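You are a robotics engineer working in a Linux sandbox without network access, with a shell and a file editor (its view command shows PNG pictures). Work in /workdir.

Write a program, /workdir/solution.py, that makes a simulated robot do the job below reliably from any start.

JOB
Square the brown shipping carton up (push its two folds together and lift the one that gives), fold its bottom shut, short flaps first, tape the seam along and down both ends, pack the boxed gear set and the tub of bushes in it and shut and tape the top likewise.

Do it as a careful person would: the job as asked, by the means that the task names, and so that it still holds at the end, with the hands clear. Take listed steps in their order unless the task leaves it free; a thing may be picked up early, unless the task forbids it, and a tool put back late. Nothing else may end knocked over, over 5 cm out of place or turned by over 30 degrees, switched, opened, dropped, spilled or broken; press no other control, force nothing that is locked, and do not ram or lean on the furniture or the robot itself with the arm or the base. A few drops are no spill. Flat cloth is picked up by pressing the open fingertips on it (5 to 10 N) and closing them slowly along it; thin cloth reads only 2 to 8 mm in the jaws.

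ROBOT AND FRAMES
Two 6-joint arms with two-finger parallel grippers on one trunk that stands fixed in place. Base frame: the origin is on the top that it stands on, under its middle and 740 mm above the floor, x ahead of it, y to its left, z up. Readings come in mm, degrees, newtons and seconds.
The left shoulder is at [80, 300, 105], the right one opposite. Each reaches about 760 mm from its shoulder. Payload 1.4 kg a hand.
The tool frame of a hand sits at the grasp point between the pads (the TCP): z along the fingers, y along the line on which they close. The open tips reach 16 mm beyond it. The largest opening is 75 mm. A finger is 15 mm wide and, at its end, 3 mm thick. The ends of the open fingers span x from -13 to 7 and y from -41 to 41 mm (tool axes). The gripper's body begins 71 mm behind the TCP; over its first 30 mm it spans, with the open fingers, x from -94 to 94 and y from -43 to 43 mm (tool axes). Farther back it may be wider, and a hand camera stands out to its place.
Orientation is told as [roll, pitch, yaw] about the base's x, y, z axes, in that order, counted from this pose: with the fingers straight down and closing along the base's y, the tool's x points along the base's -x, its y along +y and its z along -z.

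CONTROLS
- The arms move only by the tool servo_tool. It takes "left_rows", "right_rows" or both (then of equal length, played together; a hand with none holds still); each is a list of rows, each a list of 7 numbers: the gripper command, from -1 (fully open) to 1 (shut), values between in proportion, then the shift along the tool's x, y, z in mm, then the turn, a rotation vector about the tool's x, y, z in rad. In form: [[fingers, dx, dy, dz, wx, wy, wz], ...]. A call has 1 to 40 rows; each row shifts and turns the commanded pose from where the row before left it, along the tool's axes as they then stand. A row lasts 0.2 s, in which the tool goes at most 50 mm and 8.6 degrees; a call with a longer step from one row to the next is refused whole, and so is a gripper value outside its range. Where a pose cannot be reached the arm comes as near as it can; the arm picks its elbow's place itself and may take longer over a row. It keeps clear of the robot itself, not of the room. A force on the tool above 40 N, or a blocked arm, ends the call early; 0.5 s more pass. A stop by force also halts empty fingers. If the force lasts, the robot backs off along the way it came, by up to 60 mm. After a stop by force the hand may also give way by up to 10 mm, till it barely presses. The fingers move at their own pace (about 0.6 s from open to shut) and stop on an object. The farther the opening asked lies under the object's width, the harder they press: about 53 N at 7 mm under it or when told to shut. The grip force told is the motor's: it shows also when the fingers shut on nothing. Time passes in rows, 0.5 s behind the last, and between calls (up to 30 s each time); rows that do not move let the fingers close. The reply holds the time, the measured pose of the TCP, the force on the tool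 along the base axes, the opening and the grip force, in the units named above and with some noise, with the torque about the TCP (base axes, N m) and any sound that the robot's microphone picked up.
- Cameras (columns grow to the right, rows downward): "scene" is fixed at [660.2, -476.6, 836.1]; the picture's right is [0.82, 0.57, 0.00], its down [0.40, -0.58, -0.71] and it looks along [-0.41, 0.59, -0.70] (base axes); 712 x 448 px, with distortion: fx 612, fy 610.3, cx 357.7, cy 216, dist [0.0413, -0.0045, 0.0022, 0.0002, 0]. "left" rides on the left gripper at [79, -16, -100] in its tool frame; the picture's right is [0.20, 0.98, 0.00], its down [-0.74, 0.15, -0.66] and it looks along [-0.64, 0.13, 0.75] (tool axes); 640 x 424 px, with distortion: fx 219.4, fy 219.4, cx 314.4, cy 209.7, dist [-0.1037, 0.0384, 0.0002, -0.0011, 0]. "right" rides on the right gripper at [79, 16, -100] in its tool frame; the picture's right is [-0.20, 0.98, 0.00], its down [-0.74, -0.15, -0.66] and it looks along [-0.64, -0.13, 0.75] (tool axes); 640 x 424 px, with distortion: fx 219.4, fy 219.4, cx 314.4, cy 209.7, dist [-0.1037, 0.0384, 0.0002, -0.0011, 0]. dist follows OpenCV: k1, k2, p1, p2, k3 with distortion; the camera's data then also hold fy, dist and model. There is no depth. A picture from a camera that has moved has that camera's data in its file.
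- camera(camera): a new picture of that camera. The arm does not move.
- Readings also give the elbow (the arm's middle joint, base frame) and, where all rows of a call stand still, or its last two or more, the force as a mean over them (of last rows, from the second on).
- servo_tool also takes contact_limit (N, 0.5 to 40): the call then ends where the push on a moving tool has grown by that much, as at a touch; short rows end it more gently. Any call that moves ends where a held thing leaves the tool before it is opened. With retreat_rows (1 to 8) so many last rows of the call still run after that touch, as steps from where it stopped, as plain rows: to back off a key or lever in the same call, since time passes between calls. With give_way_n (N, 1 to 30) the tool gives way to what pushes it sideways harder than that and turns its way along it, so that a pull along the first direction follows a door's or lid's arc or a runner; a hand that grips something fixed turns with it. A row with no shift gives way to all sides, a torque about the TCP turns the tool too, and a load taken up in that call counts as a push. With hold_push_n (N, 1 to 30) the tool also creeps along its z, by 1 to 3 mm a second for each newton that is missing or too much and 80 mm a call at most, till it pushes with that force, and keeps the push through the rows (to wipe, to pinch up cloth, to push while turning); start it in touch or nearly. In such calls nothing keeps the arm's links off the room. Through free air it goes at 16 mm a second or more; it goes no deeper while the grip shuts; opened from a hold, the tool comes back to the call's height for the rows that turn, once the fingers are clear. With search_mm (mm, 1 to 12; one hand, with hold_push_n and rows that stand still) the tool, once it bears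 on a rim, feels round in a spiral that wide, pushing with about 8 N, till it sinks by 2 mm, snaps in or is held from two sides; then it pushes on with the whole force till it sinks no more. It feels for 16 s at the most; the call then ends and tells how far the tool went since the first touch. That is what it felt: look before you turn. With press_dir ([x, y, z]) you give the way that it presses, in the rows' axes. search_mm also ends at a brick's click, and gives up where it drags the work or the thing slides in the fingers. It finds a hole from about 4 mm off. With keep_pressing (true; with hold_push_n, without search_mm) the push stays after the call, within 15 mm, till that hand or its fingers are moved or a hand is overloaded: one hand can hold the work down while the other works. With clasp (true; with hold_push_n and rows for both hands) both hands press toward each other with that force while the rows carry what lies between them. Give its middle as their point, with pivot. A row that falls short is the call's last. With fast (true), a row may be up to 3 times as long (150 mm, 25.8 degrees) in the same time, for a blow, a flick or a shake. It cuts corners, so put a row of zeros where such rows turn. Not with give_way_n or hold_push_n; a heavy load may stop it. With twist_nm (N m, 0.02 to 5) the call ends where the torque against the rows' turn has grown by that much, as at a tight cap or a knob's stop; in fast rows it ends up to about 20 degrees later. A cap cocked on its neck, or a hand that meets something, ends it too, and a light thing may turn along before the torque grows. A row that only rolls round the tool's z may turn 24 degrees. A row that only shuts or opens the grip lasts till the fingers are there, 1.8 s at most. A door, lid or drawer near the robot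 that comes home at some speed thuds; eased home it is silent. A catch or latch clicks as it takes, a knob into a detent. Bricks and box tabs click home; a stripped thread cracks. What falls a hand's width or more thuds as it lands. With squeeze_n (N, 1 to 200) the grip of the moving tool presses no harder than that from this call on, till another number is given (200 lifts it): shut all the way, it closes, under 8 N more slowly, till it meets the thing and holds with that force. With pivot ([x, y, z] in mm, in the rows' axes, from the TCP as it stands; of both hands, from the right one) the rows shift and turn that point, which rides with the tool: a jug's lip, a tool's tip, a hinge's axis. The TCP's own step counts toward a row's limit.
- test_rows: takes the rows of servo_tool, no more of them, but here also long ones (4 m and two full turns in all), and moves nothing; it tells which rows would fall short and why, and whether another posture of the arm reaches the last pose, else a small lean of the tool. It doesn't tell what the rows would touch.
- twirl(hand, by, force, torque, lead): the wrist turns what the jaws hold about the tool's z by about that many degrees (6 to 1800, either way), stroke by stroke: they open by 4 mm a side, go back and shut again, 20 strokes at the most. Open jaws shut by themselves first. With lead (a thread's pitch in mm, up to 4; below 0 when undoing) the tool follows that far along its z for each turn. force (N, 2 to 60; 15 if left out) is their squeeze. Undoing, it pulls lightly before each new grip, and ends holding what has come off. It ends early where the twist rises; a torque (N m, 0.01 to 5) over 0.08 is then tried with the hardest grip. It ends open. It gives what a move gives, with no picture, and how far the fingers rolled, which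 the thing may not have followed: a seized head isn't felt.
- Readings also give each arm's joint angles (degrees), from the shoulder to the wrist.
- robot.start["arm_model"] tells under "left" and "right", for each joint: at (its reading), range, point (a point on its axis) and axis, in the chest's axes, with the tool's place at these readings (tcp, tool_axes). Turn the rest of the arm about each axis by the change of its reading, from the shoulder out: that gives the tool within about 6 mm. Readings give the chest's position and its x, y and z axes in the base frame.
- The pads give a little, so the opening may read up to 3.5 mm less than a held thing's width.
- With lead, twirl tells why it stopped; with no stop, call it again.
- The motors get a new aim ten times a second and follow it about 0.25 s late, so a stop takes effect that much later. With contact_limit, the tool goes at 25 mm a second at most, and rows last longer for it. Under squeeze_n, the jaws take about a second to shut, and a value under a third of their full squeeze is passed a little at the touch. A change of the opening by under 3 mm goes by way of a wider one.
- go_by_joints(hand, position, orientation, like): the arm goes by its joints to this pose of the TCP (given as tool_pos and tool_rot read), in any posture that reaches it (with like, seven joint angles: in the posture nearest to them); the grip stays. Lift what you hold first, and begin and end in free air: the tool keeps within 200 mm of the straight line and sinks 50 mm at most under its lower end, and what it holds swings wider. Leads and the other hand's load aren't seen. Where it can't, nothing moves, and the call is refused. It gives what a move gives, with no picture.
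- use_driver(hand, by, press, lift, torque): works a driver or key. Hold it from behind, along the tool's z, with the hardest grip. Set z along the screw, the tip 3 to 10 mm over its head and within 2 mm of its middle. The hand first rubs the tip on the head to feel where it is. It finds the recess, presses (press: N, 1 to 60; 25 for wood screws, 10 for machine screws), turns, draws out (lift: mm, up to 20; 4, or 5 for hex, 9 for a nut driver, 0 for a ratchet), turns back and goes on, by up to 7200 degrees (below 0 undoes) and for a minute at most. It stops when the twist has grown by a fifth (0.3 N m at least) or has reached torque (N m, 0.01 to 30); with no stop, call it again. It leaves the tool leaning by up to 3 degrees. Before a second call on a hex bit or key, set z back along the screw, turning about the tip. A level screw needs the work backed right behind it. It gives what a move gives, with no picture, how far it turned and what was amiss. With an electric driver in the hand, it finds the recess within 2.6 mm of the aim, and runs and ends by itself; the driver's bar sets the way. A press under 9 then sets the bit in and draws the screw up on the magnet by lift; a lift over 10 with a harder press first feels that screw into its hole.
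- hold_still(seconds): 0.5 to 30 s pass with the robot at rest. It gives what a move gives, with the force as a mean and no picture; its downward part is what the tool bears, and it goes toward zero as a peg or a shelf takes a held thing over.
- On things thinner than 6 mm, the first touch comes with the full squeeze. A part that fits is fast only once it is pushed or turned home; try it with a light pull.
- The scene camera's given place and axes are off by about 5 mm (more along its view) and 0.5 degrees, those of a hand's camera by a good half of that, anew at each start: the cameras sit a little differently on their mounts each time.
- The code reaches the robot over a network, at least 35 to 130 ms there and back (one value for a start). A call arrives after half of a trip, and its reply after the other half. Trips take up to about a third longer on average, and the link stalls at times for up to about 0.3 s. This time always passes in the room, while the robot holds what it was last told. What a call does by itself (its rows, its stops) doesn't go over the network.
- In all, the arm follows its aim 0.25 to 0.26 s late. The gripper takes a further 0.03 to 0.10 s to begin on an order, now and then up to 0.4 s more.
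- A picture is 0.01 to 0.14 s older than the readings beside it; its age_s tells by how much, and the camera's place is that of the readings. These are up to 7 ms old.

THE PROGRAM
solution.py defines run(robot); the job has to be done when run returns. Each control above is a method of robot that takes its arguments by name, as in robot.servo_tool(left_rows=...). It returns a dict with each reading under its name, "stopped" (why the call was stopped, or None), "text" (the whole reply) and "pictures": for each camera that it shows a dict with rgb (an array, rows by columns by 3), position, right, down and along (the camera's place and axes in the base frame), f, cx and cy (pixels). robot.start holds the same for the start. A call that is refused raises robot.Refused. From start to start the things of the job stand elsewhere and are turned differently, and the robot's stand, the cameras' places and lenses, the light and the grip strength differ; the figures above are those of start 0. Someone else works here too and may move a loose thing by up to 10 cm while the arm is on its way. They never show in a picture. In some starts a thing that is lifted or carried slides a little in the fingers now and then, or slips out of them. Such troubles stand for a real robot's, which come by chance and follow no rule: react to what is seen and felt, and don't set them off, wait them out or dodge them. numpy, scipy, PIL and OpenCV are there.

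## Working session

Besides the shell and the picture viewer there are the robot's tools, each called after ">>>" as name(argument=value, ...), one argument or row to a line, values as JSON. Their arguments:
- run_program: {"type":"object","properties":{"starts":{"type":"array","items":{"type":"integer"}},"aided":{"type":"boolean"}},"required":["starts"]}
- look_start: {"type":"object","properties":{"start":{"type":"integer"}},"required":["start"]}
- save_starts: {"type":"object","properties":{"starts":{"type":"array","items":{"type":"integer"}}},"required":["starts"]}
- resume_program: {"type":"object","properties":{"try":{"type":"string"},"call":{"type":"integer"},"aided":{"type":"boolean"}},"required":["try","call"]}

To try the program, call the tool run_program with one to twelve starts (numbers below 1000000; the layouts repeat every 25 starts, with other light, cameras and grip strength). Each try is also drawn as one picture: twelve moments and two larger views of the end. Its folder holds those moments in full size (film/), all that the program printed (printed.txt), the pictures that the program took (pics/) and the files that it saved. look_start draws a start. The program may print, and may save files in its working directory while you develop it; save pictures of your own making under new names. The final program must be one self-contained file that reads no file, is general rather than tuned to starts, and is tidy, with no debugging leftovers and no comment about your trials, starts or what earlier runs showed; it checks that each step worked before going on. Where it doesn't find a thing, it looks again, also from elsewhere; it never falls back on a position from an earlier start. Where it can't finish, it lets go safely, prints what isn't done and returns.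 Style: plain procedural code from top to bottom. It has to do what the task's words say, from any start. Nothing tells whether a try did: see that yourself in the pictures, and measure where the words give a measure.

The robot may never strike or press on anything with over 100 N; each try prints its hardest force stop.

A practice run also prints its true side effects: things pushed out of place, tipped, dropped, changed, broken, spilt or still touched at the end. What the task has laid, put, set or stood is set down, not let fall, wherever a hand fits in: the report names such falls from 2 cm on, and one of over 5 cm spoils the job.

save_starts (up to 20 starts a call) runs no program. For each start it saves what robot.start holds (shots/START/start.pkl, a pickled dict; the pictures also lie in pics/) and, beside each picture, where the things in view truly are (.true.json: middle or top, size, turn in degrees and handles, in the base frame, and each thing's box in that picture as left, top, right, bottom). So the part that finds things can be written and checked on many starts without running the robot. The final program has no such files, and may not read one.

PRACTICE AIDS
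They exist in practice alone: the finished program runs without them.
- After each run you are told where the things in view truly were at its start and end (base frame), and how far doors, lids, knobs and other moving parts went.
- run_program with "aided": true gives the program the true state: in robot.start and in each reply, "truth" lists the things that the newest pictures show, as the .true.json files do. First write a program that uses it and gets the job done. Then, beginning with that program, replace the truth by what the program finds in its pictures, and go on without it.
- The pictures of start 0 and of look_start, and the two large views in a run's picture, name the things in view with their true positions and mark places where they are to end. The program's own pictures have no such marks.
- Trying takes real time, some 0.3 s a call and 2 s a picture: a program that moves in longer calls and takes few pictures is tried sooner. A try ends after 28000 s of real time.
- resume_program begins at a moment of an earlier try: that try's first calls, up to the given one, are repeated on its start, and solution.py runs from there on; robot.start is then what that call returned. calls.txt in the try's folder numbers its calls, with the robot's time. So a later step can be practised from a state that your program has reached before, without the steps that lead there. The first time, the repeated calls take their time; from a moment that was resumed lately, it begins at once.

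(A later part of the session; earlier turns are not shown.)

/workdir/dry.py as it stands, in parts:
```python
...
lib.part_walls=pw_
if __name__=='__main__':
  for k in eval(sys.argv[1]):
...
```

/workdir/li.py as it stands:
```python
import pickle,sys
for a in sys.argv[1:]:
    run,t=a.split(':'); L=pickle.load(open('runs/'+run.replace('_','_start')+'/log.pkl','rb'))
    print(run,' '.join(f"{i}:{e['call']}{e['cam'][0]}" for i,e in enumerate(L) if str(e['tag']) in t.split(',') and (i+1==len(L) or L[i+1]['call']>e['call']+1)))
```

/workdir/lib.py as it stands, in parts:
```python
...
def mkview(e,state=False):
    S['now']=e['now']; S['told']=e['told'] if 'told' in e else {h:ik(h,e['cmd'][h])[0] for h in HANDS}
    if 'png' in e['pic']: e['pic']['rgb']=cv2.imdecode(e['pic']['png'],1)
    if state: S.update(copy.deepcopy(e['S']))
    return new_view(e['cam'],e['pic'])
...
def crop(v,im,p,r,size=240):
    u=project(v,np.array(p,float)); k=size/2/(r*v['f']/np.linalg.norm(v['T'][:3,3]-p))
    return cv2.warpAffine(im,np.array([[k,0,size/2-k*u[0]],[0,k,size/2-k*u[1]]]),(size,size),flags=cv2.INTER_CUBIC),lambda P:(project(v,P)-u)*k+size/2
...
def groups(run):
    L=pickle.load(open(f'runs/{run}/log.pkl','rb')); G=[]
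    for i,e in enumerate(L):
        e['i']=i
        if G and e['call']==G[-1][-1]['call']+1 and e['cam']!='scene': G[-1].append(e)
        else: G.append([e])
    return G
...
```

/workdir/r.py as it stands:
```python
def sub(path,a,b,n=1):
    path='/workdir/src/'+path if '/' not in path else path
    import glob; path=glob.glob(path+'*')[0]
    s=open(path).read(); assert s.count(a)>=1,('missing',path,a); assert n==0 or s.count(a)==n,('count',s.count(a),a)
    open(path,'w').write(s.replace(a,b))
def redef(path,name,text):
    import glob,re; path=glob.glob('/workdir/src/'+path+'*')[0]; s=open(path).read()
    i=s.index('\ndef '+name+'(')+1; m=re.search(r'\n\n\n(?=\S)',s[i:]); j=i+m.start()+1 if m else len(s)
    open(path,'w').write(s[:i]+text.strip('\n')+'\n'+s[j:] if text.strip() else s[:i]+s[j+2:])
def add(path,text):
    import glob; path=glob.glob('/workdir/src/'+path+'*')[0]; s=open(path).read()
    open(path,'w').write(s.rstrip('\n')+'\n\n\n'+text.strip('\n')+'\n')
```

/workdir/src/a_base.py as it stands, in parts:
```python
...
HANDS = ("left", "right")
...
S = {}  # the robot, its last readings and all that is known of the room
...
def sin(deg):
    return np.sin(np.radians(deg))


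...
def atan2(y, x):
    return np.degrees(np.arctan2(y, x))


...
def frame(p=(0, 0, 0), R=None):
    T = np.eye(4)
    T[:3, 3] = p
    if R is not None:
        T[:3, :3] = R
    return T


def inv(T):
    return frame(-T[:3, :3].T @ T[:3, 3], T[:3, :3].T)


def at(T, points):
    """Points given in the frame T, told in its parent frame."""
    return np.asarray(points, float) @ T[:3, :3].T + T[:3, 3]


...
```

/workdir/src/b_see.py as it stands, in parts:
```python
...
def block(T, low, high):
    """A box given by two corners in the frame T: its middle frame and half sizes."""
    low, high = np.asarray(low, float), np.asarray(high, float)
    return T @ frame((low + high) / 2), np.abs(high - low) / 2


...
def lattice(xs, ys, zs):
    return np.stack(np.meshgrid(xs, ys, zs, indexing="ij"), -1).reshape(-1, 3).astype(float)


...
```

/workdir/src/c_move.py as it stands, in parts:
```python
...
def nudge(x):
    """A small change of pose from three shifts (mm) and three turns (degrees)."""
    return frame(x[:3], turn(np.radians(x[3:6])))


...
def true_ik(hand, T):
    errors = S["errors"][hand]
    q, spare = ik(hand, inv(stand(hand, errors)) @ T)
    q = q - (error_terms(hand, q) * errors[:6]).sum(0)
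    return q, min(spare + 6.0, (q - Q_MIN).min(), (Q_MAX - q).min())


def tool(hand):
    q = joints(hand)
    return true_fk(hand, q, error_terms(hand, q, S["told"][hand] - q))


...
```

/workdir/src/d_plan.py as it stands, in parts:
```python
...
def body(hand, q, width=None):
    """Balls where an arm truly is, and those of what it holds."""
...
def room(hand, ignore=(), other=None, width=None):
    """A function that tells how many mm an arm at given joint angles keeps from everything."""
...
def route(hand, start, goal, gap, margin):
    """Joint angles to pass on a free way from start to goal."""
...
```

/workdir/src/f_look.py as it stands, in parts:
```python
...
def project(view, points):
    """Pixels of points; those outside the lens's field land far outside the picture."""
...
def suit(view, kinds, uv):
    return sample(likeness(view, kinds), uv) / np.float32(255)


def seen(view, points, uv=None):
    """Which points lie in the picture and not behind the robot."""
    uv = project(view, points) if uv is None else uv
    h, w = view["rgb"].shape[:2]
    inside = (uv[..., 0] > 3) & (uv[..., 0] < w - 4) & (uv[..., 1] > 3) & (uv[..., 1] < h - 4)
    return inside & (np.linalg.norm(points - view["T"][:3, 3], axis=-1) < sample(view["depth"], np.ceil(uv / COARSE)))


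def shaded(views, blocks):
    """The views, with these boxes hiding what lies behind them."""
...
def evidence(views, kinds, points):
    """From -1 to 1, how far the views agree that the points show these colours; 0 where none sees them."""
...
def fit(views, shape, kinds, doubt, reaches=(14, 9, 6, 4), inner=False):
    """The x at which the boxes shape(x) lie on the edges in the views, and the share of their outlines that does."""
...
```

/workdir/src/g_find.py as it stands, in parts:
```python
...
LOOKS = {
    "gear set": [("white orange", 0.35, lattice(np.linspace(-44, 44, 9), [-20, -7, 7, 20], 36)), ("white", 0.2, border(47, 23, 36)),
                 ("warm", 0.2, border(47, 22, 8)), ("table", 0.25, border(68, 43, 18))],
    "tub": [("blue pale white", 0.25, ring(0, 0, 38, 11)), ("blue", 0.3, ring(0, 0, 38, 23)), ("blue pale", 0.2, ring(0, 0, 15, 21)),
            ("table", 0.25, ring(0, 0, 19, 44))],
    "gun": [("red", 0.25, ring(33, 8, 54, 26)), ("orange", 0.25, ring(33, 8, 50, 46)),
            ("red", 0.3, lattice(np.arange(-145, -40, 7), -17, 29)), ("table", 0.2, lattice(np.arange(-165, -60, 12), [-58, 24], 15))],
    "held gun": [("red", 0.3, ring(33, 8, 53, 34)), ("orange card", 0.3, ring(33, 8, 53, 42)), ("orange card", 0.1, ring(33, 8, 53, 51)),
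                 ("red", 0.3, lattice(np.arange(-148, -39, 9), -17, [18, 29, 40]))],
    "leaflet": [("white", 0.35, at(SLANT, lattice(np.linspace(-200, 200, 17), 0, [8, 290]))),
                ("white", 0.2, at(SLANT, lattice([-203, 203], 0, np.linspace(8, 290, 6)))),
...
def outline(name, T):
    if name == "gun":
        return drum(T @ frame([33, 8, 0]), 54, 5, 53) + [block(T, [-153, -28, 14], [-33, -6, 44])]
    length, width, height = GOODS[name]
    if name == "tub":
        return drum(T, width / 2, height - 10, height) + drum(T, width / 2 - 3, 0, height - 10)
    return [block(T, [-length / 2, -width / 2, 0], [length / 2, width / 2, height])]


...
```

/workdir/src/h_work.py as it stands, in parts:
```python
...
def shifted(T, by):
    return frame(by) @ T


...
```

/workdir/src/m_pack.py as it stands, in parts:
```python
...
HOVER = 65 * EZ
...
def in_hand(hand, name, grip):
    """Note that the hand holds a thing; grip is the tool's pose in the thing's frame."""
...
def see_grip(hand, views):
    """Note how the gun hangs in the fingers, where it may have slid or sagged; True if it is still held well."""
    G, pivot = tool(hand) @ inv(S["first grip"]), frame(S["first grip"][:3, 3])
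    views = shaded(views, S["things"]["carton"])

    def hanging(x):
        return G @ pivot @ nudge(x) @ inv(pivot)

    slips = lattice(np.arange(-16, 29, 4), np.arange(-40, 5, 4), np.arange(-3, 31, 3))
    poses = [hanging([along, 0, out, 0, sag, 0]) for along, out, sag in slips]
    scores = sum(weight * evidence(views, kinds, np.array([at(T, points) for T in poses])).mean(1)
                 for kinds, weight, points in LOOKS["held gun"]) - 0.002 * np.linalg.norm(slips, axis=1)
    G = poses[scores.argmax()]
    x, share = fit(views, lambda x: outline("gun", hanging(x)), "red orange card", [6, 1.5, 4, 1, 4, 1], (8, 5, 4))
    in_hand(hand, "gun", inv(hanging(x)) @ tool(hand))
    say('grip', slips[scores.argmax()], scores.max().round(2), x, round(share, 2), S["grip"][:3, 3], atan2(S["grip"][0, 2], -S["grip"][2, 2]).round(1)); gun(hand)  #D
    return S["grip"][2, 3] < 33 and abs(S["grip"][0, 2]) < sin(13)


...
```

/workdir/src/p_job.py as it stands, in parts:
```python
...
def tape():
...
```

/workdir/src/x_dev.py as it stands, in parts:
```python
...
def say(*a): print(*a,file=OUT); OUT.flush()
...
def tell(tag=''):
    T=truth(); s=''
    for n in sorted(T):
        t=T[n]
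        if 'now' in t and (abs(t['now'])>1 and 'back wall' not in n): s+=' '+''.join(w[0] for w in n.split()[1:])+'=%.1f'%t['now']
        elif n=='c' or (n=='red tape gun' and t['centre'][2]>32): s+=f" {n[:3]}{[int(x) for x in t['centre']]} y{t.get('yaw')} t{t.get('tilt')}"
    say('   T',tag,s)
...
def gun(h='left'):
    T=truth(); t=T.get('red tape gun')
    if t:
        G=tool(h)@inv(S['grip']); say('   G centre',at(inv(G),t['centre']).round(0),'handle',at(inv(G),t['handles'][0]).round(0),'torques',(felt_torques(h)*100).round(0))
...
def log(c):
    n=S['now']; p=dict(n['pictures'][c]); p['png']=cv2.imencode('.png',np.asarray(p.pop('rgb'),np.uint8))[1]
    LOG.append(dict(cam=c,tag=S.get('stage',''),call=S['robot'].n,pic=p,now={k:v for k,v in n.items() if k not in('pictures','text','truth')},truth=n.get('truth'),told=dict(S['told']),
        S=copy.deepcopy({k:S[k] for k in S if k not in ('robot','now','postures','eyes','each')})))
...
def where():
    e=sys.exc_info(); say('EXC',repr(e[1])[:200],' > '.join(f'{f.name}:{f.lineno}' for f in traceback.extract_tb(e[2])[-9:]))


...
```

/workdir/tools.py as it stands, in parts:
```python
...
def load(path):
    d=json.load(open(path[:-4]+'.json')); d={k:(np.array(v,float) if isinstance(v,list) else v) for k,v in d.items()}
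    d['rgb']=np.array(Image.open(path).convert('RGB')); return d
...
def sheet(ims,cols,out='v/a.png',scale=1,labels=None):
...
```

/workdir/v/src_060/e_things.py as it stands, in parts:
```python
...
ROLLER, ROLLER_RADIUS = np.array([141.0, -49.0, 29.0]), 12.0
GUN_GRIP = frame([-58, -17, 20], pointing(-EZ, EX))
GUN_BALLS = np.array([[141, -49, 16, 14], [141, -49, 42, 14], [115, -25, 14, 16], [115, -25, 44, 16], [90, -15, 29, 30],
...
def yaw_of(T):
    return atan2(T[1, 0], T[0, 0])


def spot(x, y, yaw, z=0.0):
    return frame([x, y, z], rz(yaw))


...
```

```bash
cd /workdir && cat > t43.py <<'E'
# all see_grip cases
from lib import *
import lib,sys,os
def cases(runs):
    for run in runs:
        L=pickle.load(open(run+'/log.pkl','rb')); i=0
        for i,e in enumerate(L):
            h=[h for h in HANDS if e['S']['holds'][h]=='gun']
            if not h or e['cam']!=h[0]: continue
            if i+1<len(L) and L[i+1]['call']==e['call']+1 and L[i+1]['cam']=='scene': yield run,h[0],i,L[i:i+2]
            elif L[i-1]['cam']=='right' and L[i-1]['call']==e['call']-1: yield run,h[0],i,L[i-2:i+1]
if __name__=='__main__':
    ims=[];labs=[]
    for a in sys.argv[1:]:
        run,I=a.split(':'); C=list(cases(['runs/'+run.replace('_','_start')]))
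        for n in eval('['+I+']'):
            _,h,i,es=C[n]
            for e in es:
                v=mkview(e,True); G=tool(h)@inv(S['first grip']); v=shaded([v],S['things']['carton'])[0]
                im,f=(v['rgb'].copy(),lambda P:project(v,P)) if e['cam']==h else crop(v,v['rgb'],G[:3,3],200,424)
                for k,w,p in LOOKS['held gun']:
                    P=at(G,p)
                    for u,s,ev in zip(f(P),seen(v,P),evidence([v],k,P)): cv2.circle(im,tuple(u.round().astype(int)),3,(90,90,255) if not s else (0,255,0) if ev>0 else (255,255,255),-1)
                ims.append(cv2.resize(im,(480,318)) if im.shape[1]>424 else cv2.copyMakeBorder(cv2.resize(im,(318,318)),0,0,0,162,0)); labs.append(f"{run} {n} {e['cam']}")
    sheet(ims,4,labels=labs)
E
python3 t43.py 089_48:0,2 089_37:0,3 089_30:0,5
```

```text
(no output)
```

View /workdir/v/a.png

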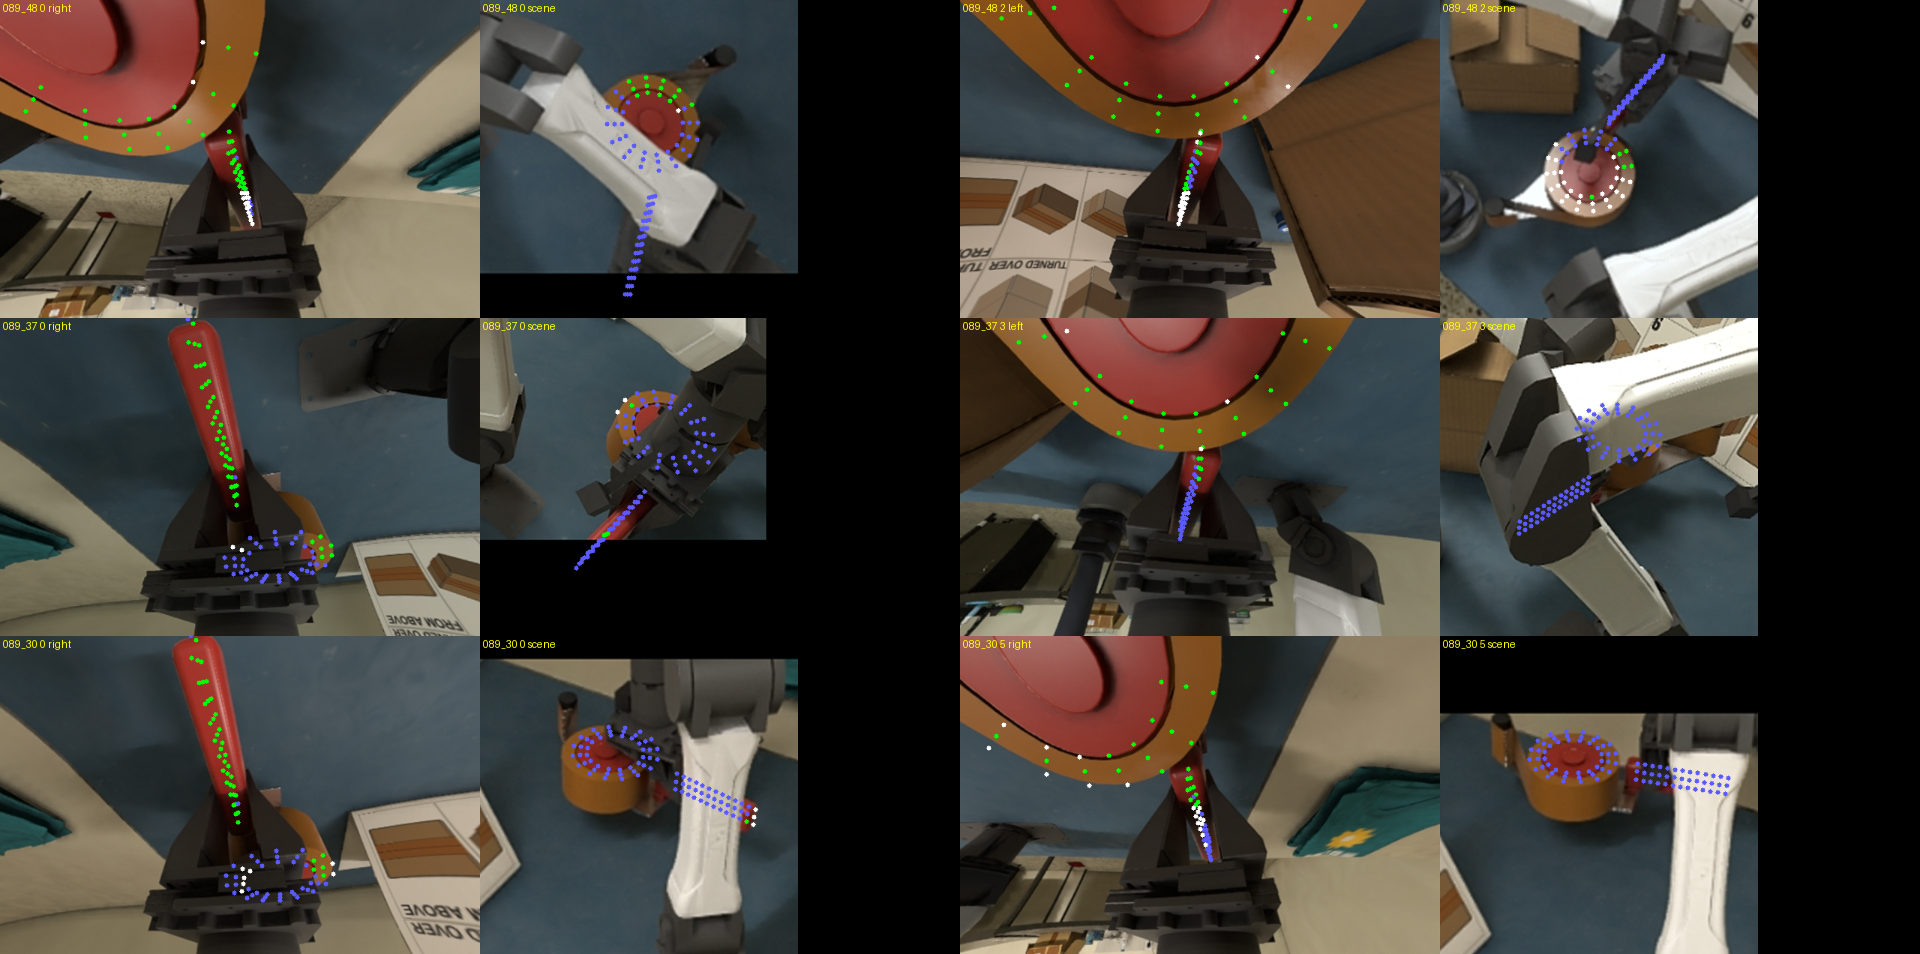

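```bash
cd /workdir && for f in new_view project seen suit likeness fit shaded; do sed -n "/^def $f(/,/^$/p" src/*.py; done; grep -n "^def " src/b_see.py src/f_look.py | cut -d: -f3 | tr '\n' ' '
```

```text
def new_view(camera, picture):
    view = {"fy": picture["f"], "dist": np.zeros(5), **picture, "camera": camera, "given": camera_frame(picture),
            "joints": {h: joints(h) for h in HANDS}, "widths": {h: opening(h) for h in HANDS}}
    if camera in HANDS:
        view["terms"] = error_terms(camera, joints(camera), S["told"][camera] - joints(camera))
    view["rays"] = coarse_rays(view)
    place(view)
    sharp = cv2.GaussianBlur(np.float32(view["rgb"]), (0, 0), 0.7)
    view["warmth"], view["light"] = sharp[..., 0] - sharp[..., 2], np.log(sharp.mean(2) + 12)
    return view

def project(view, points):
    """Pixels of points; those outside the lens's field land far outside the picture."""
    X = at(inv(view["T"]), points)
    z = np.maximum(X[..., 2], 1e-3)
    x, y = X[..., 0] / z, X[..., 1] / z
    k1, k2, p1, p2, k3 = view["dist"]
    r2 = np.minimum(x * x + y * y, 4.5)
    s = 1 + r2 * (k1 + r2 * (k2 + r2 * k3))
    x, y = np.clip(x, -9, 9), np.clip(y, -9, 9)
    u = view["f"] * (x * s + 2 * p1 * x * y + p2 * (r2 + 2 * x * x)) + view["cx"]
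    v = view["fy"] * (y * s + p1 * (r2 + 2 * y * y) + 2 * p2 * x * y) + view["cy"]
    return np.stack([u, v], -1)

def seen(view, points, uv=None):
    """Which points lie in the picture and not behind the robot."""
    uv = project(view, points) if uv is None else uv
    h, w = view["rgb"].shape[:2]
    inside = (uv[..., 0] > 3) & (uv[..., 0] < w - 4) & (uv[..., 1] > 3) & (uv[..., 1] < h - 4)
    return inside & (np.linalg.norm(points - view["T"][:3, 3], axis=-1) < sample(view["depth"], np.ceil(uv / COARSE)))

def suit(view, kinds, uv):
    return sample(likeness(view, kinds), uv) / np.float32(255)

def likeness(view, kinds):
    """For each pixel, from 0 to 255, how well its colour suits one of these kinds."""
    def band(values, bounds, soft):
        return np.clip(np.minimum(values - bounds[0], bounds[1] - values) / soft + 0.5, 0, 1)

def fit(views, shape, kinds, doubt, reaches=(14, 9, 6, 4), inner=False):
    """The x at which the boxes shape(x) lie on the edges in the views, and the share of their outlines that does."""
    x, doubt = np.zeros(len(doubt)), np.array(doubt, float)
    for reach in reaches:
        blocks = shape(x)
        moves = np.array([[B @ inv(A) - np.eye(4) for (A, _), (B, _) in zip(blocks, shape(x + 0.1 * e))] for e in np.eye(len(x))])
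        J, misses, scales, tried = [], [], [], 0
        for view in views:
            pixels = max(3.0, reach * view["f"] / np.linalg.norm(view["T"][:3, 3] - blocks[0][0][:3, 3]))
            points, owner, miss, growth, count = edges(view, blocks, kinds, pixels, inner and reach < 10)
            J.append(10 * np.einsum("ni,xnij,nj->nx", growth, moves[:, owner, :3], np.column_stack([points, np.ones(len(points))])))
            misses, scales, tried = np.r_[misses, miss], np.r_[scales, np.full(len(miss), pixels / 4)], tried + count
        step = robust_step(np.vstack(J), misses, x, doubt, scales)
        x = x + step
    return x, (np.abs(misses + np.vstack(J) @ step) < 2.5 * scales).sum() / (tried + 5)

def shaded(views, blocks):
    """The views, with these boxes hiding what lies behind them."""
    out = []
    for view in views:
        reach = first_hit(view["T"][:3, 3], view["rays"].reshape(-1, 3) @ view["T"][:3, :3].T, blocks)[0]
        view.setdefault("kinds", {})
        out.append({**view, "depth": np.minimum(view["depth"], reach.reshape(view["depth"].shape).astype(np.float32))})
    return out

def hand_balls(hand, T, opening) def arm_balls(hand, q, opening) def block(T, low, high) def first_hit(origin, rays, blocks) def first_ball(origin, rays, balls) def drum(T, radius, low, high, count=8) def lattice(xs, ys, zs) def ring(x, y, z, radius) def border(a, b, z) def camera_frame(picture) def project(view, points) def sample(image, uv) def coarse_rays(view) def place(view) def new_view(camera, picture) def colours(view) def take(*cameras) def balance(views) def likeness(view, kinds) def suit(view, kinds, uv) def seen(view, points, uv=None) def shaded(views, blocks) def evidence(views, kinds, points) def match(views, parts, T) def locate(views, parts, middle, span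, yaws, cell=6.0) def contours(view, blocks, inner) def edges(view, blocks, kinds, reach, inner=False) def robust_step(J, misses, x, doubt, scale) def fit(views, shape, kinds, doubt, reaches=(14, 9, 6, 4), inner=False) def hinges(points, axes) def nudges(T) def calibrate(views, box) 
```

```bash
cd /workdir && for f in coarse_rays place first_hit; do sed -n "/^def $f(/,/^$/p" src/*.py; done; grep -n "^COARSE" src/*.py; cat > p.py <<'E'
from r import *
redef('m_','see_grip','''
def gun_shows(view, T, rays):
    """Which rays of a view meet the red parts of the gun at T, and which the top of its roll of tape."""
    eye = inv(T) @ view["T"]
    origin, rays = eye[:3, 3], rays @ eye[:3, :3].T + 1e-9
    reach = (53 - origin[2]) / rays[:, 2:]
    radius = np.linalg.norm(origin[:2] + np.where(reach > 0, reach, 1e4) * rays[:, :2] - [33, 8], axis=1)
    near, far = np.sort((HANDLE - origin)[:, None] / rays, axis=0)
    return (radius < 38) | ((radius > 54) & (near.max(1) < far.min(1))), (radius > 39) & (radius < 54)


def see_grip(hand, views):
    """Note how the gun hangs in the fingers, where it may have slid or sagged; True if it is still held well."""
    G, pivot = tool(hand) @ inv(S["first grip"]), frame(S["first grip"][:3, 3])
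    views = shaded(views, S["things"]["carton"])
    own = next(view for view in views if view["camera"] == hand)
    rays = own["rays"][::2, ::2][own["depth"][::2, ::2] > 150]
    red, orange = (2 * suit(own, kinds, project(own, at(own["T"], rays))) - 1 for kinds in ("red", "orange card"))

    def hanging(x):
        return G @ pivot @ nudge(x) @ inv(pivot)

    def score(x):
        reds, ring = gun_shows(own, hanging(x), rays)
        return (red @ reds + 0.5 * orange @ ring) / ((red > 0).sum() + 20) - 0.003 * np.linalg.norm(x * [1, 1, 1, 1, 2, 1])

    best = np.zeros(6)
    for step, span in ((8.0, 3), (4.0, 2), (2.0, 2)):
        moves = lattice(*[step * np.arange(-span, span + 1)] * 3) @ np.eye(6)[[0, 2, 4]]
        best = max(best + moves, key=score)
    sc = score(best)  #D
    G = hanging(best)
    x, share = fit(views, lambda x: outline("gun", hanging(x)), "red orange card", [6, 1.5, 4, 1, 4, 1], (6, 4, 4))
    in_hand(hand, "gun", inv(hanging(x)) @ tool(hand))
    say('grip', best[::2], round(sc, 2), x, round(share, 2), S["grip"][:3, 3], atan2(S["grip"][0, 2], -S["grip"][2, 2]).round(1)); gun(hand)  #D
    return S["grip"][2, 3] < 37 and abs(S["grip"][0, 2]) < sin(14)
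''')
sub('e_','GUN_GRIP = ','HANDLE = np.array([[-153.0, -28.0, 14.0], [-33.0, -6.0, 44.0]])\nGUN_GRIP = ')
sub('g_','block(T, [-153, -28, 14], [-33, -6, 44])','block(T, *HANDLE)')
E
python3 p.py; cat > t44.py <<'E'
from t43 import *
R=[]
lib.say=lambda *a:R.append(a); lib.gun=lambda h:0
np.set_printoptions(precision=0)
for run in sorted(sum([glob.glob('runs/'+a.replace('_','_start')) for a in sys.argv[1:]],[])):
    print(run[5:],end=' ')
    for _,h,i,es in cases([run]):
        vs=[mkview(e,True) for e in es]; t=time.time(); see_grip(h,vs); t=time.time()-t; a=R[-1]
        tr=[x for e in es for x in e['truth'] if x['name']=='red tape gun']; sag=99
        if tr:
            G=tool(h)@inv(S['grip']); d=at(inv(G),tr[0]['centre'])-at(inv(G),tr[0]['handles'][0]); sag=atan2(d[2],d[0])
        print(f"|{h[0]}{'-' if S['first grip'][0,0]<0 else '+'}{len(es)} {a[2]:.1f} {a[4]:.1f} {a[5][0]:.0f} {a[5][2]:.0f}({20-a[1][1]:.0f}) {a[6]+4:.0f} e{sag:.0f}".replace('0.','.'),end='')
    print()
E
export OMP_NUM_THREADS=1; python3 t44.py 089_30 089_48 087_40 > v/o1.txt & python3 t44.py 089_37 089_34 089_38 089_42 > v/o2.txt; wait; cat v/o1.txt v/o2.txt
```

```text
def coarse_rays(view):
    """Rays through every few pixels, in the camera's axes."""
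    h, w = view["rgb"].shape[:2]
    uv = np.dstack(np.meshgrid(np.arange(0.0, w, COARSE), np.arange(0.0, h, COARSE)))
    K = np.array([[view["f"], 0, view["cx"]], [0, view["fy"], view["cy"]], [0, 0, 1]])
    xy = cv2.undistortPoints(uv.reshape(-1, 1, 2), K, np.array(view["dist"], float)).reshape(uv.shape)
    return unit(np.dstack([xy, np.ones(uv.shape[:2])]))

def place(view):
    """Work out where the camera truly was, and what the robot itself hides from it."""
    camera = view["camera"]
    if camera in HANDS:
        q = view["joints"][camera]
        view["T"] = true_fk(camera, q, view["terms"]) @ inv(fk(camera, q)) @ view["given"] @ nudge(S["errors"][camera][7])
    else:
        view["T"] = view["given"] @ nudge(S["errors"][camera])
    eye = view["T"][:3, 3]
    balls = np.vstack([body(h, view["joints"][h], view["widths"][h])[0] for h in HANDS])
    balls = balls[np.linalg.norm(balls[:, :3] - eye, axis=1) > 80]
    rays = view["rays"].reshape(-1, 3) @ view["T"][:3, :3].T
    depth = np.minimum(first_ball(eye, rays, balls), first_hit(eye, rays, POLE)[0])
    view["depth"] = cv2.erode(depth.reshape(view["rays"].shape[:2]).astype(np.float32), np.ones((2, 2)))

def first_hit(origin, rays, blocks):
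    """How far each ray goes till it meets one of the boxes, and which one."""
    best, which = np.full(len(rays), np.inf), np.full(len(rays), -1)
    for k, (T, half) in enumerate(blocks):
        o = T[:3, :3].T @ (origin - T[:3, 3])
        d = rays @ T[:3, :3] + 1e-12
        a, b = (-half - o) / d, (half - o) / d
        near, far = np.minimum(a, b).max(1), np.maximum(a, b).min(1)
        hit = (near < far) & (near > 0) & (near < best)
        best[hit], which[hit] = near[hit], k
    return best, which

src/f_look.py:11:COARSE = 4  # pixels a cell in the map of what hides the view
087_start40 |r+2 1.0 .5 -62 16(16) 0 e0|r+2 1.1 .7 -66 17(18) -1 e-1|l+2 1.2 .7 -58 12(12) 3 e3|l+3 1.2 .5 -53 25(20) -2 e-1|l+2 1.2 .7 -60 19(20) -1 e-1|r+2 1.1 .8 -62 17(16) 0 e0|r+2 -.7 .2 -83 43(56) 36 e21|r+2 1.0 .5 -62 15(16) 0 e0|r+2 1.2 .8 -65 19(20) 3 e-3|l+2 1.2 .8 -59 18(18) -0 e-1|l+3 1.2 .5 -61 21(20) 1 e-0|l+2 1.2 .8 -60 19(20) 3 e-0|r+2 1.1 .8 -62 19(20) -1 e-1|r+2 1.1 .4 -59 20(20) -1 e-1|r-2 .7 .5 -62 34(32) -2 e-2|r-2 .8 .6 -57 36(38) -4 e-4
089_start30 |r-2 .7 .9 -67 32(32) -3 e-3|r-2 .8 .9 -66 33(32) -3 e-3|r-2 .8 .8 -59 35(36) -3 e-3|r-2 .7 .8 -65 34(34) -2 e-2|r-2 .7 .7 -57 35(36) -3 e-4|r+2 .6 .7 -57 22(22) 3 e3|r+2 1.1 .8 -57 26(26) 6 e-0|l+2 .9 .7 -62 19(20) -1 e-1|l+3 1.2 .3 -57 20(20) 0 e0|l+2 1.0 .7 -62 21(22) -1 e-0|r+2 1.1 .7 -60 20(20) -0 e-0|r+2 1.1 .5 -60 21(20) 0 e0|r-2 .7 .6 -62 34(34) -3 e-3|r-2 .7 .6 -63 33(34) -4 e-3|r-2 .7 .6 -62 33(32) -3 e-4|r-2 .7 .9 -65 31(28) -2 e-4|r-2 .8 .8 -63 33(32) -3 e-3|r-2 .8 .9 -63 33(32) -2 e-2|r-2 .8 .9 -64 35(34) -2 e-3|r-2 .8 .9 -63 35(34) -2 e-3|r-2 .8 .8 -59 38(38) -4 e-4|r-2 .8 .8 -58 39(38) -3 e-4|r-2 .8 .8 -59 39(40) -4 e-4|r-2 .8 .8 -60 36(36) -4 e-4|r-2 .8 .7 -58 41(40) -5 e-5|r-2 .8 .8 -60 40(40) -5 e-5
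089_start48 |r+2 1.1 .8 -60 17(16) 1 e1|r+2 1.1 .8 -60 18(18) 5 e2|l+2 1.2 .4 -60 19(20) -1 e-2|l+2 1.2 .3 -59 19(20) -1 e-2|l+2 1.2 .3 -58 19(20) -1 e-1|l+2 1.2 .3 -61 18(18) 1 e1
089_start34 |l+2 1.1 .8 -60 20(20) 0 e1|l+3 1.3 .7 -58 22(22) -1 e-1|l+2 1.1 .8 -59 19(20) 1 e1|l+2 1.0 .8 -58 18(20) 0 e0|l+3 1.2 .6 -57 20(18) 0 e0|l+2 1.1 .8 -57 19(20) 1 e0
089_start37 |r-2 .8 .7 -67 30(30) -3 e-2|r-2 .8 .7 -65 27(24) -2 e-2|r-2 .8 .8 -66 25(24) -0 e-2|l+2 .9 .6 -58 18(18) 2 e1|l+3 1.2 .2 -60 19(18) -0 e-1|l+2 1.1 .6 -58 20(22) 1 e1|r-2 .7 .8 -68 26(30) -0 e0|r-2 .7 .9 -69 30(30) -3 e-2|r-2 .7 .7 -68 30(30) -3 e-2|r-2 .8 .8 -67 30(30) -4 e-2|r-2 .8 .8 -65 30(28) -4 e-3|r-2 .8 .8 -67 28(26) -3 e-2|r-2 .7 .8 -67 29(28) -3 e-2|r-2 .8 .7 -67 30(28) -3 e-3|r-2 .8 .8 -66 30(28) -3 e-3|r-2 .8 .7 -66 29(28) -2 e-2|r-2 .8 .8 -67 26(26) -0 e-1|l+2 1.0 .6 -58 20(20) -0 e-0|l+3 1.2 .4 -61 17(20) 0 e0|l+2 1.1 .7 -57 17(18) -0 e2|r-2 .7 .8 -68 26(28) -0 e0|r-2 .8 .9 -68 30(30) -2 e-2
089_start38 |l+2 .8 .7 -57 18(18) -0 e0|l+3 1.2 .7 -60 23(24) 6 e-2|l+2 1.3 .8 -61 19(22) 8 e-1|l+2 .8 .7 -57 19(18) -0 e-0|l+3 1.2 .6 -57 23(20) -0 e-0|l+2 .9 .7 -57 17(16) 0 e1|l+2 .8 .7 -57 20(20) -0 e0|l+3 1.2 .7 -58 21(18) -1 e-0|l+2 .9 .8 -57 18(20) 0 e-0
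089_start42 |l+2 1.2 .7 -57 20(20) -0 e-1|l+3 1.2 .5 -67 19(20) 0 e-1|l+2 1.2 .7 -64 11(10) 4 e4|l+2 1.2 .7 -57 20(20) -0 e-0|l+3 1.2 .5 -63 18(22) 3 e-1|l+2 1.1 .8 -65 18(18) 4 e-1
```

```bash
cd /workdir && cat > p.py <<'E'
from r import *
sub('e_','[[-153.0, -28.0, 14.0], [-33.0, -6.0, 44.0]])','[[-152.0, -28.0, 21.0], [-33.0, -6.0, 37.0]])  # without its rounded sides')
sub('g_','block(T, *HANDLE)','block(T, *HANDLE), block(T, [-148, -21, 14], [-36, -13, 44])')
sub('g_','''    "held gun": [("red", 0.3, ring(33, 8, 53, 34)), ("orange card", 0.3, ring(33, 8, 53, 42)), ("orange card", 0.1, ring(33, 8, 53, 51)),
                 ("red", 0.3, lattice(np.arange(-148, -39, 9), -17, [18, 29, 40]))],
''','')
E
python3 p.py; export OMP_NUM_THREADS=1; python3 t44.py 089_30 | cut -c1-520 > v/o1.txt & python3 t44.py 089_37 089_34 | cut -c1-400 > v/o2.txt; wait; cat v/o1.txt v/o2.txt; cat > t45.py <<'E'
from lib import *
import sys
# whole pictures: t45.py cols RUN:call,call (first logged picture of camera at/after call) cam
ims=[];labs=[]
for a in sys.argv[2:]:
    run,I,cam=a.split(':'); L=pickle.load(open('runs/'+run.replace('_','_start')+'/log.pkl','rb'))
    for c in eval('['+I+']'):
        e=min([e for e in L if e['cam'][0]==cam],key=lambda e:abs(e['call']-c)); ims.append(cv2.resize(cv2.imdecode(e['pic']['png'],1),(570,360))); labs.append(f"{run} c{e['call']}")
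sheet(ims,int(sys.argv[1]),labels=labs)
E
python3 li.py 089_30:5,9; grep -n -B12 "! 618" runs/089_start30/out.txt | cut -c1-150;  grep -B3 -A2 "! 825" runs/089_start30/out.txt | cut -c1-330; python3 t45.py 3 089_30:610,622,823,835,845,980:s
```

```text
089_start30 |r-2 .8 .9 -65 27(28) 0 e-0|r-2 .8 .9 -66 27(28) 0 e0|r-2 .8 .8 -62 30(32) 0 e1|r-2 .8 .8 -62 29(30) 0 e1|r-2 .8 .8 -62 30(32) 1 e-0|r+2 .6 .7 -57 24(24) 1 e1|r+2 1.1 .8 -57 25(26) 6 e0|l+2 .9 .6 -62 19(20) -1 e-1|l+3 1.2 .4 -60 18(20) 1 e1|l+2 1.0 .6 -61 21(22) -1 e-0|r+2 1.1 .7 -60 19(20) 0 e0|r+2 1.1 .4 -60 20(20) 1 e1|r-2 .7 .6 -62 28(28) -0 e-0|r-2 .7 .7 -63 27(28) -0 e1|r-2 .7 .6 -61 27(28) -0 e-1|r-2 .8 .9 -64 26(26) 1 e-1|r-2 .8 .9 -62 28(28) -0 e-0|r-2 .8 .9 -63 27(26) 1 e1|r-2 .8 .9 -64 29(28)
089_start34 |l+2 1.1 .8 -61 21(20) -0 e-0|l+3 1.3 .6 -57 22(22) -0 e-0|l+2 1.1 .8 -60 21(20) -0 e-0|l+2 1.0 .8 -59 20(20) -1 e-1|l+3 1.3 .5 -57 20(18) 1 e1|l+2 1.1 .7 -57 21(20) -0 e-1
089_start37 |r-2 .8 .7 -64 23(22) -0 e1|r-2 .8 .8 -64 22(22) 1 e0|r-2 .8 .6 -65 21(20) 2 e0|l+2 .9 .6 -59 17(18) 2 e1|l+3 1.2 .2 -61 16(18) 1 e1|l+2 1.1 .6 -58 21(22) 1 e0|r-2 .8 .8 -66 22(20) -0 e-0|r-2 .8 .9 -66 23(22) -0 e1|r-2 .8 .7 -66 23(22) -0 e1|r-2 .8 .8 -65 24(24) -1 e1|r-2 .8 .8 -64 24(24) -1 e0|r-2 .8 .7 -66 21(20) 0 e1|r-2 .8 .8 -67 24(24) 0 e1|r-2 .8 .6 -65 23(22) 0 e1|r-2 .8 .7 -63 
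089_30 144:585r 147:598r 150:611r 153:623r 156:636r 180:762s 182:768s 184:778s 186:782s 188:788s 190:798s 192:806s 194:816s 196:824s 198:839s 200:842s 202:850s 204:863s 206:871s 209:886r 211:893s 213:897s 215:903s 217:915s 219:924s 221:935s 223:944s 225:957s 227:966s 230:981r
226-   V 0.83 [194.  74. 118.] yaw -86 a 88 [90. 90. 90. 90.  1. -0. -1.  2.] | err [-15.  -5.  -5.] 0.5 0.8 [-1 -2  0  0  0  0  0  1]
227-easiest left 10 [-60.  57. -60.]
228-slack 2.2
229-  on [ 14.  -8. -10.] [-11. -11. -13.]
230-  on [ -8.  -8. -17.] [ 11. -10. -32.]
231-   T  [224.  77.  80.] rpy [-89.   0. -88.] a 87.5 [90. 91. 90. 90.  1. -0. -0.  1.]
232-   V 0.71 [207.  74.  79.] yaw -88 a 85 [90. 90. 90. 90.  1. -0. -0.  1.] | err [-17.  -4.   0.] 0.3 -2.5 [ 0 -1  0  0  0  0  0  0]
233-easiest left 22 [-80.  57. -45.]
234-slack 0.7
235-  on [ -4.  -7. -13.] [ 12. -13. -13.]
236-  on [-10.  -7.   7.] [ 28. -11.  10.]
237-   T  [221.  79.  52.] rpy [-180.   -0.  -88.] a 87.5 [90. 91. 90. 90.  1. -0. -0.  1.]
238:  ! 618 ['the right forearm leant on something, up to 11 N']
hold gun 21.7
grip [ 0. -8. 15.] 0.36 [ 2.8  0.7  0.1 -0.2 -1.4 -0.2] 0.45 [-62.7 -17.7  27.7] 9.6
   G centre [18.  0. 49.] handle [-73. -17.  28.] torques [ 110. -129.   53.   15.  -14.   17.]
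  ! 825 ['stopped in row 40 (right hand): the arm was blocked; the commanded pose is now the measured one']
EXC Trouble('the robot stopped short (stopped in row 40 (right hand): the arm was blocked; the commanded pose is now the measured one)') attempt:2519 > tape:2458 > fetch:2267 > hand_to:2261 > put:2184 > travel:577 > follow:382 > send:366
  ! 826 ['stopped in row 3 (right hand): the arm was blocked; the commanded pose is now the measured one']
```

View /workdir/v/a.png

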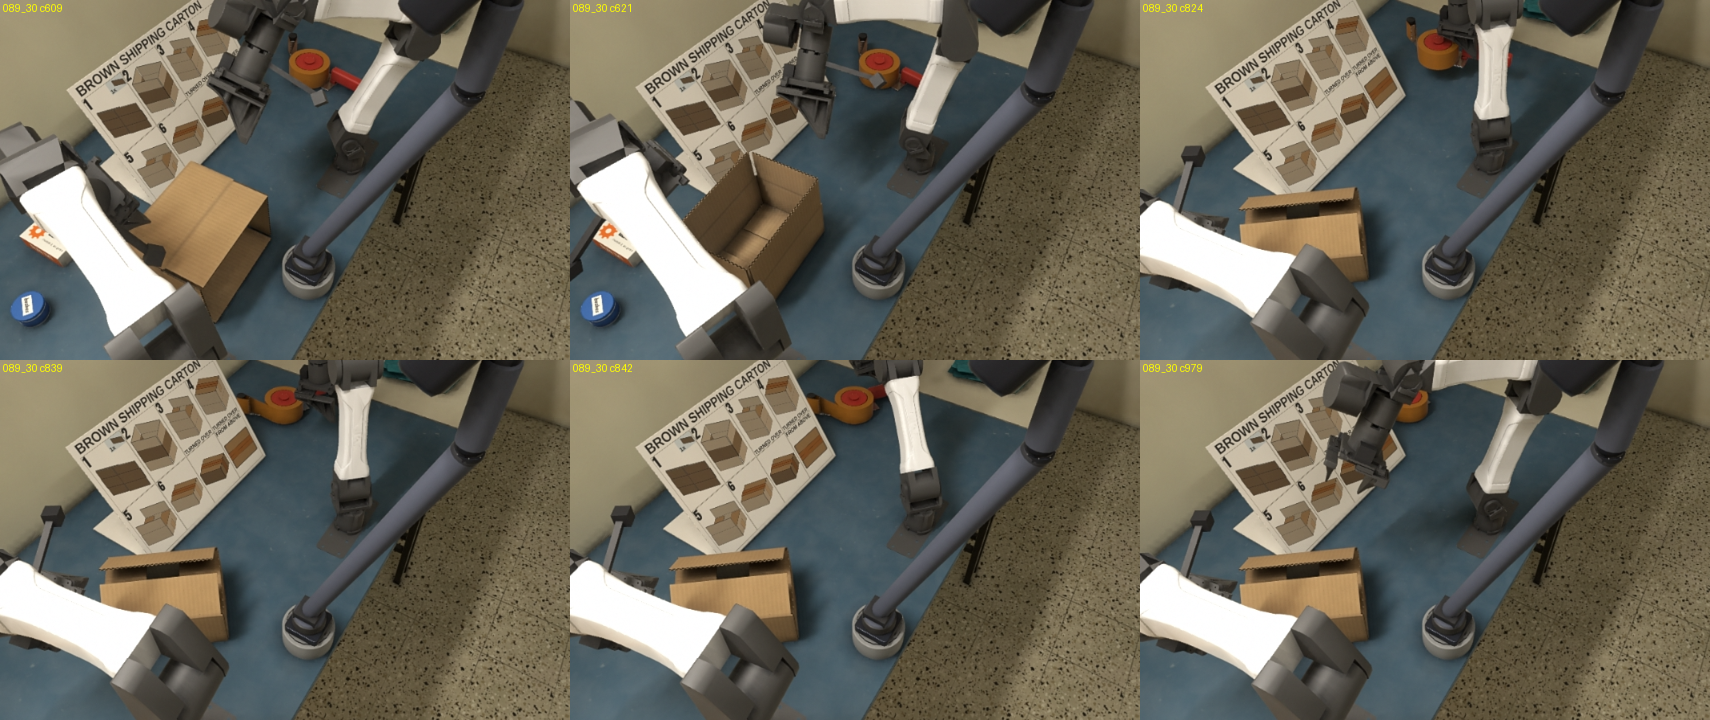

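```bash
cd /workdir && for f in map_table inside_table; do sed -n "/^def $f(/,/^$/p" src/*.py; done; cat > t46.py <<'E'
from lib import *
import lib
np.set_printoptions(precision=0)
for f in sorted(glob.glob('runs/08[79]_start*/state_1.pkl')):
    s=pickle.load(open(f,'rb'))[1]; T,h=s['table']; c=at(T,lattice([-h[0],h[0]],[-h[1],h[1]],0)); print(f[5:16],c.min(0)[:2],c.max(0)[:2],end=' | ')
L=pickle.load(open('runs/089_start30/log.pkl','rb')); e=L[196]; mkview(e,True); print()
goal=true_ik('right',shifted(spot(138.1,-84.3,129)@S['grip'],HOVER))[0]; print(S['aim']['right'],goal)
for i in range(6):
    way=route('right',S['aim']['right'],goal,room('right'),22)
    B=np.array([np.vstack(body('right',q)) for a,b in zip(way,way[1:]) for q in np.linspace(a,b,15)])
    print(len(way),(B[...,:3]+B[...,3:]).max((0,1)),(B[...,:3]-B[...,3:]).min((0,1)))
for i in (196,198,206,230):
    print([(t['name'][:8],t['centre'],t['yaw']) for t in L[i]['truth'] if t['name'] in('red tape gun','carton leaflet')])
print(S['leaflet'][:2,3],yaw_of(S['leaflet']))
E
python3 t46.py; sed -n '824,833p' runs/089_start30/calls.txt | tr '\n' ' '; ls runs/089_start30/film
```

```text
def map_table(views):
    """Find the blue table top, the leaflet that stands on it and the wall behind that."""
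    xs, ys = np.arange(-420, 700, 8.0), np.arange(-900, 900, 8.0)
    blue = evidence(views, "table", lattice(xs, ys, 0)).reshape(len(xs), len(ys)) > 0.2
    cells = np.argwhere(cv2.morphologyEx(blue.astype(np.uint8), cv2.MORPH_OPEN, np.ones((7, 7))))
    middle, size, yaw = cv2.minAreaRect(np.column_stack([xs[cells[:, 0]], ys[cells[:, 1]]]).astype(np.float32))
    top = spot(*middle, wrap(4 * yaw) / 4)
    half = np.abs(rz(yaw - yaw_of(top))[:2, :2] @ size) / 2 + 4
    S["table"] = (top, half)
    leaflet = locate(views, LOOKS["leaflet"], middle, half, np.arange(0, 360, 4), 8.0)
    leaflet = locate(views, LOOKS["leaflet"], leaflet[:2, 3], (16, 16), yaw_of(leaflet) + np.arange(-4, 4.5), 3.0)
    say('table', top[:2, 3], half, 'leaflet', leaflet[:2, 3], round(yaw_of(leaflet)), match(views, LOOKS["leaflet"], leaflet).round(2))  #D
    if match(views, LOOKS["leaflet"], leaflet) > 0.2:
        note("leaflet", leaflet)
        back = np.sign(leaflet[0, 1]) * half[0]
        S["things"]["wall"] = [block(top, [back, -2000, 0], [2 * back, 2000, 1500])]

def inside_table(points):
    """How far each point lies within the table's edge."""
    top, half = S["table"]
    return (half - np.abs(at(inv(top), points)[..., :2])).min(-1)

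087_start25 [-296. -384.] [400. 816.] | 087_start27 [-295. -392.] [426. 812.] | 087_start29 [ -56. -752.] [632. 432.] | 087_start30 [ -88. -760.] [636. 440.] | 087_start32 [-292. -405.] [440. 815.] | 087_start33 [-288. -432.] [400. 760.] | 087_start40 [ -64. -760.] [624. 432.] | 087_start42 [-392. -384.] [304. 816.] | 087_start47 [ -94. -664.] [655. 560.] | 087_start48 [ -48. -760.] [632. 432.] | 089_start30 [ -88. -760.] [636. 440.] | 089_start31 [ -53. -757.] [658. 444.] | 089_start32 [-291. -406.] [441. 816.] | 089_start34 [-288. -384.] [408. 824.] | 089_start35 [-288. -384.] [400. 808.] | 089_start36 [-294. -402.] [445. 817.] | 089_start37 [ -65. -767.] [653. 451.] | 089_start38 [-301. -388.] [412. 817.] | 089_start39 [-340. -441.] [361. 752.] | 089_start42 [-392. -384.] [304. 816.] | 089_start47 [ -94. -664.] [655. 567.] | 089_start48 [ -60. -767.] [636. 435.] | 
[-50.  12.  99.  65.  -3. -56.] [ 68.  -6. 117.  64.  -2. -60.]
15 [553.  84. 647.] [ -81. -633.  -15.]
11 [509.  70. 556.] [ -67. -633.  -15.]
824 1551.9 s camera 825 1566.7 s servo_tool 826 1568.4 s servo_tool 827 1570.2 s servo_tool 828 1572.7 s servo_tool 829 1573.5 s go_by_joints 830 1582.4 s servo_tool 831 1583.6 s servo_tool 832 1588.7 s servo_tool 833 1589.5 s go_by_joints 00_0s.png
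01_583s.png
02_741s.png
03_1000s.png
04_1232s.png
05_1425s.png
06_1513s.png
07_1552s.png
08_1651s.png
09_1707s.png
10_1729s.png
11_1762s.pngTraceback (most recent call last):
  File "/workdir/t46.py", line 9, in <module>
    way=route('right',S['aim']['right'],goal,room('right'),22)
  File "<string>", line 98, in route
lib.NoWay: the right arm finds no free way
```

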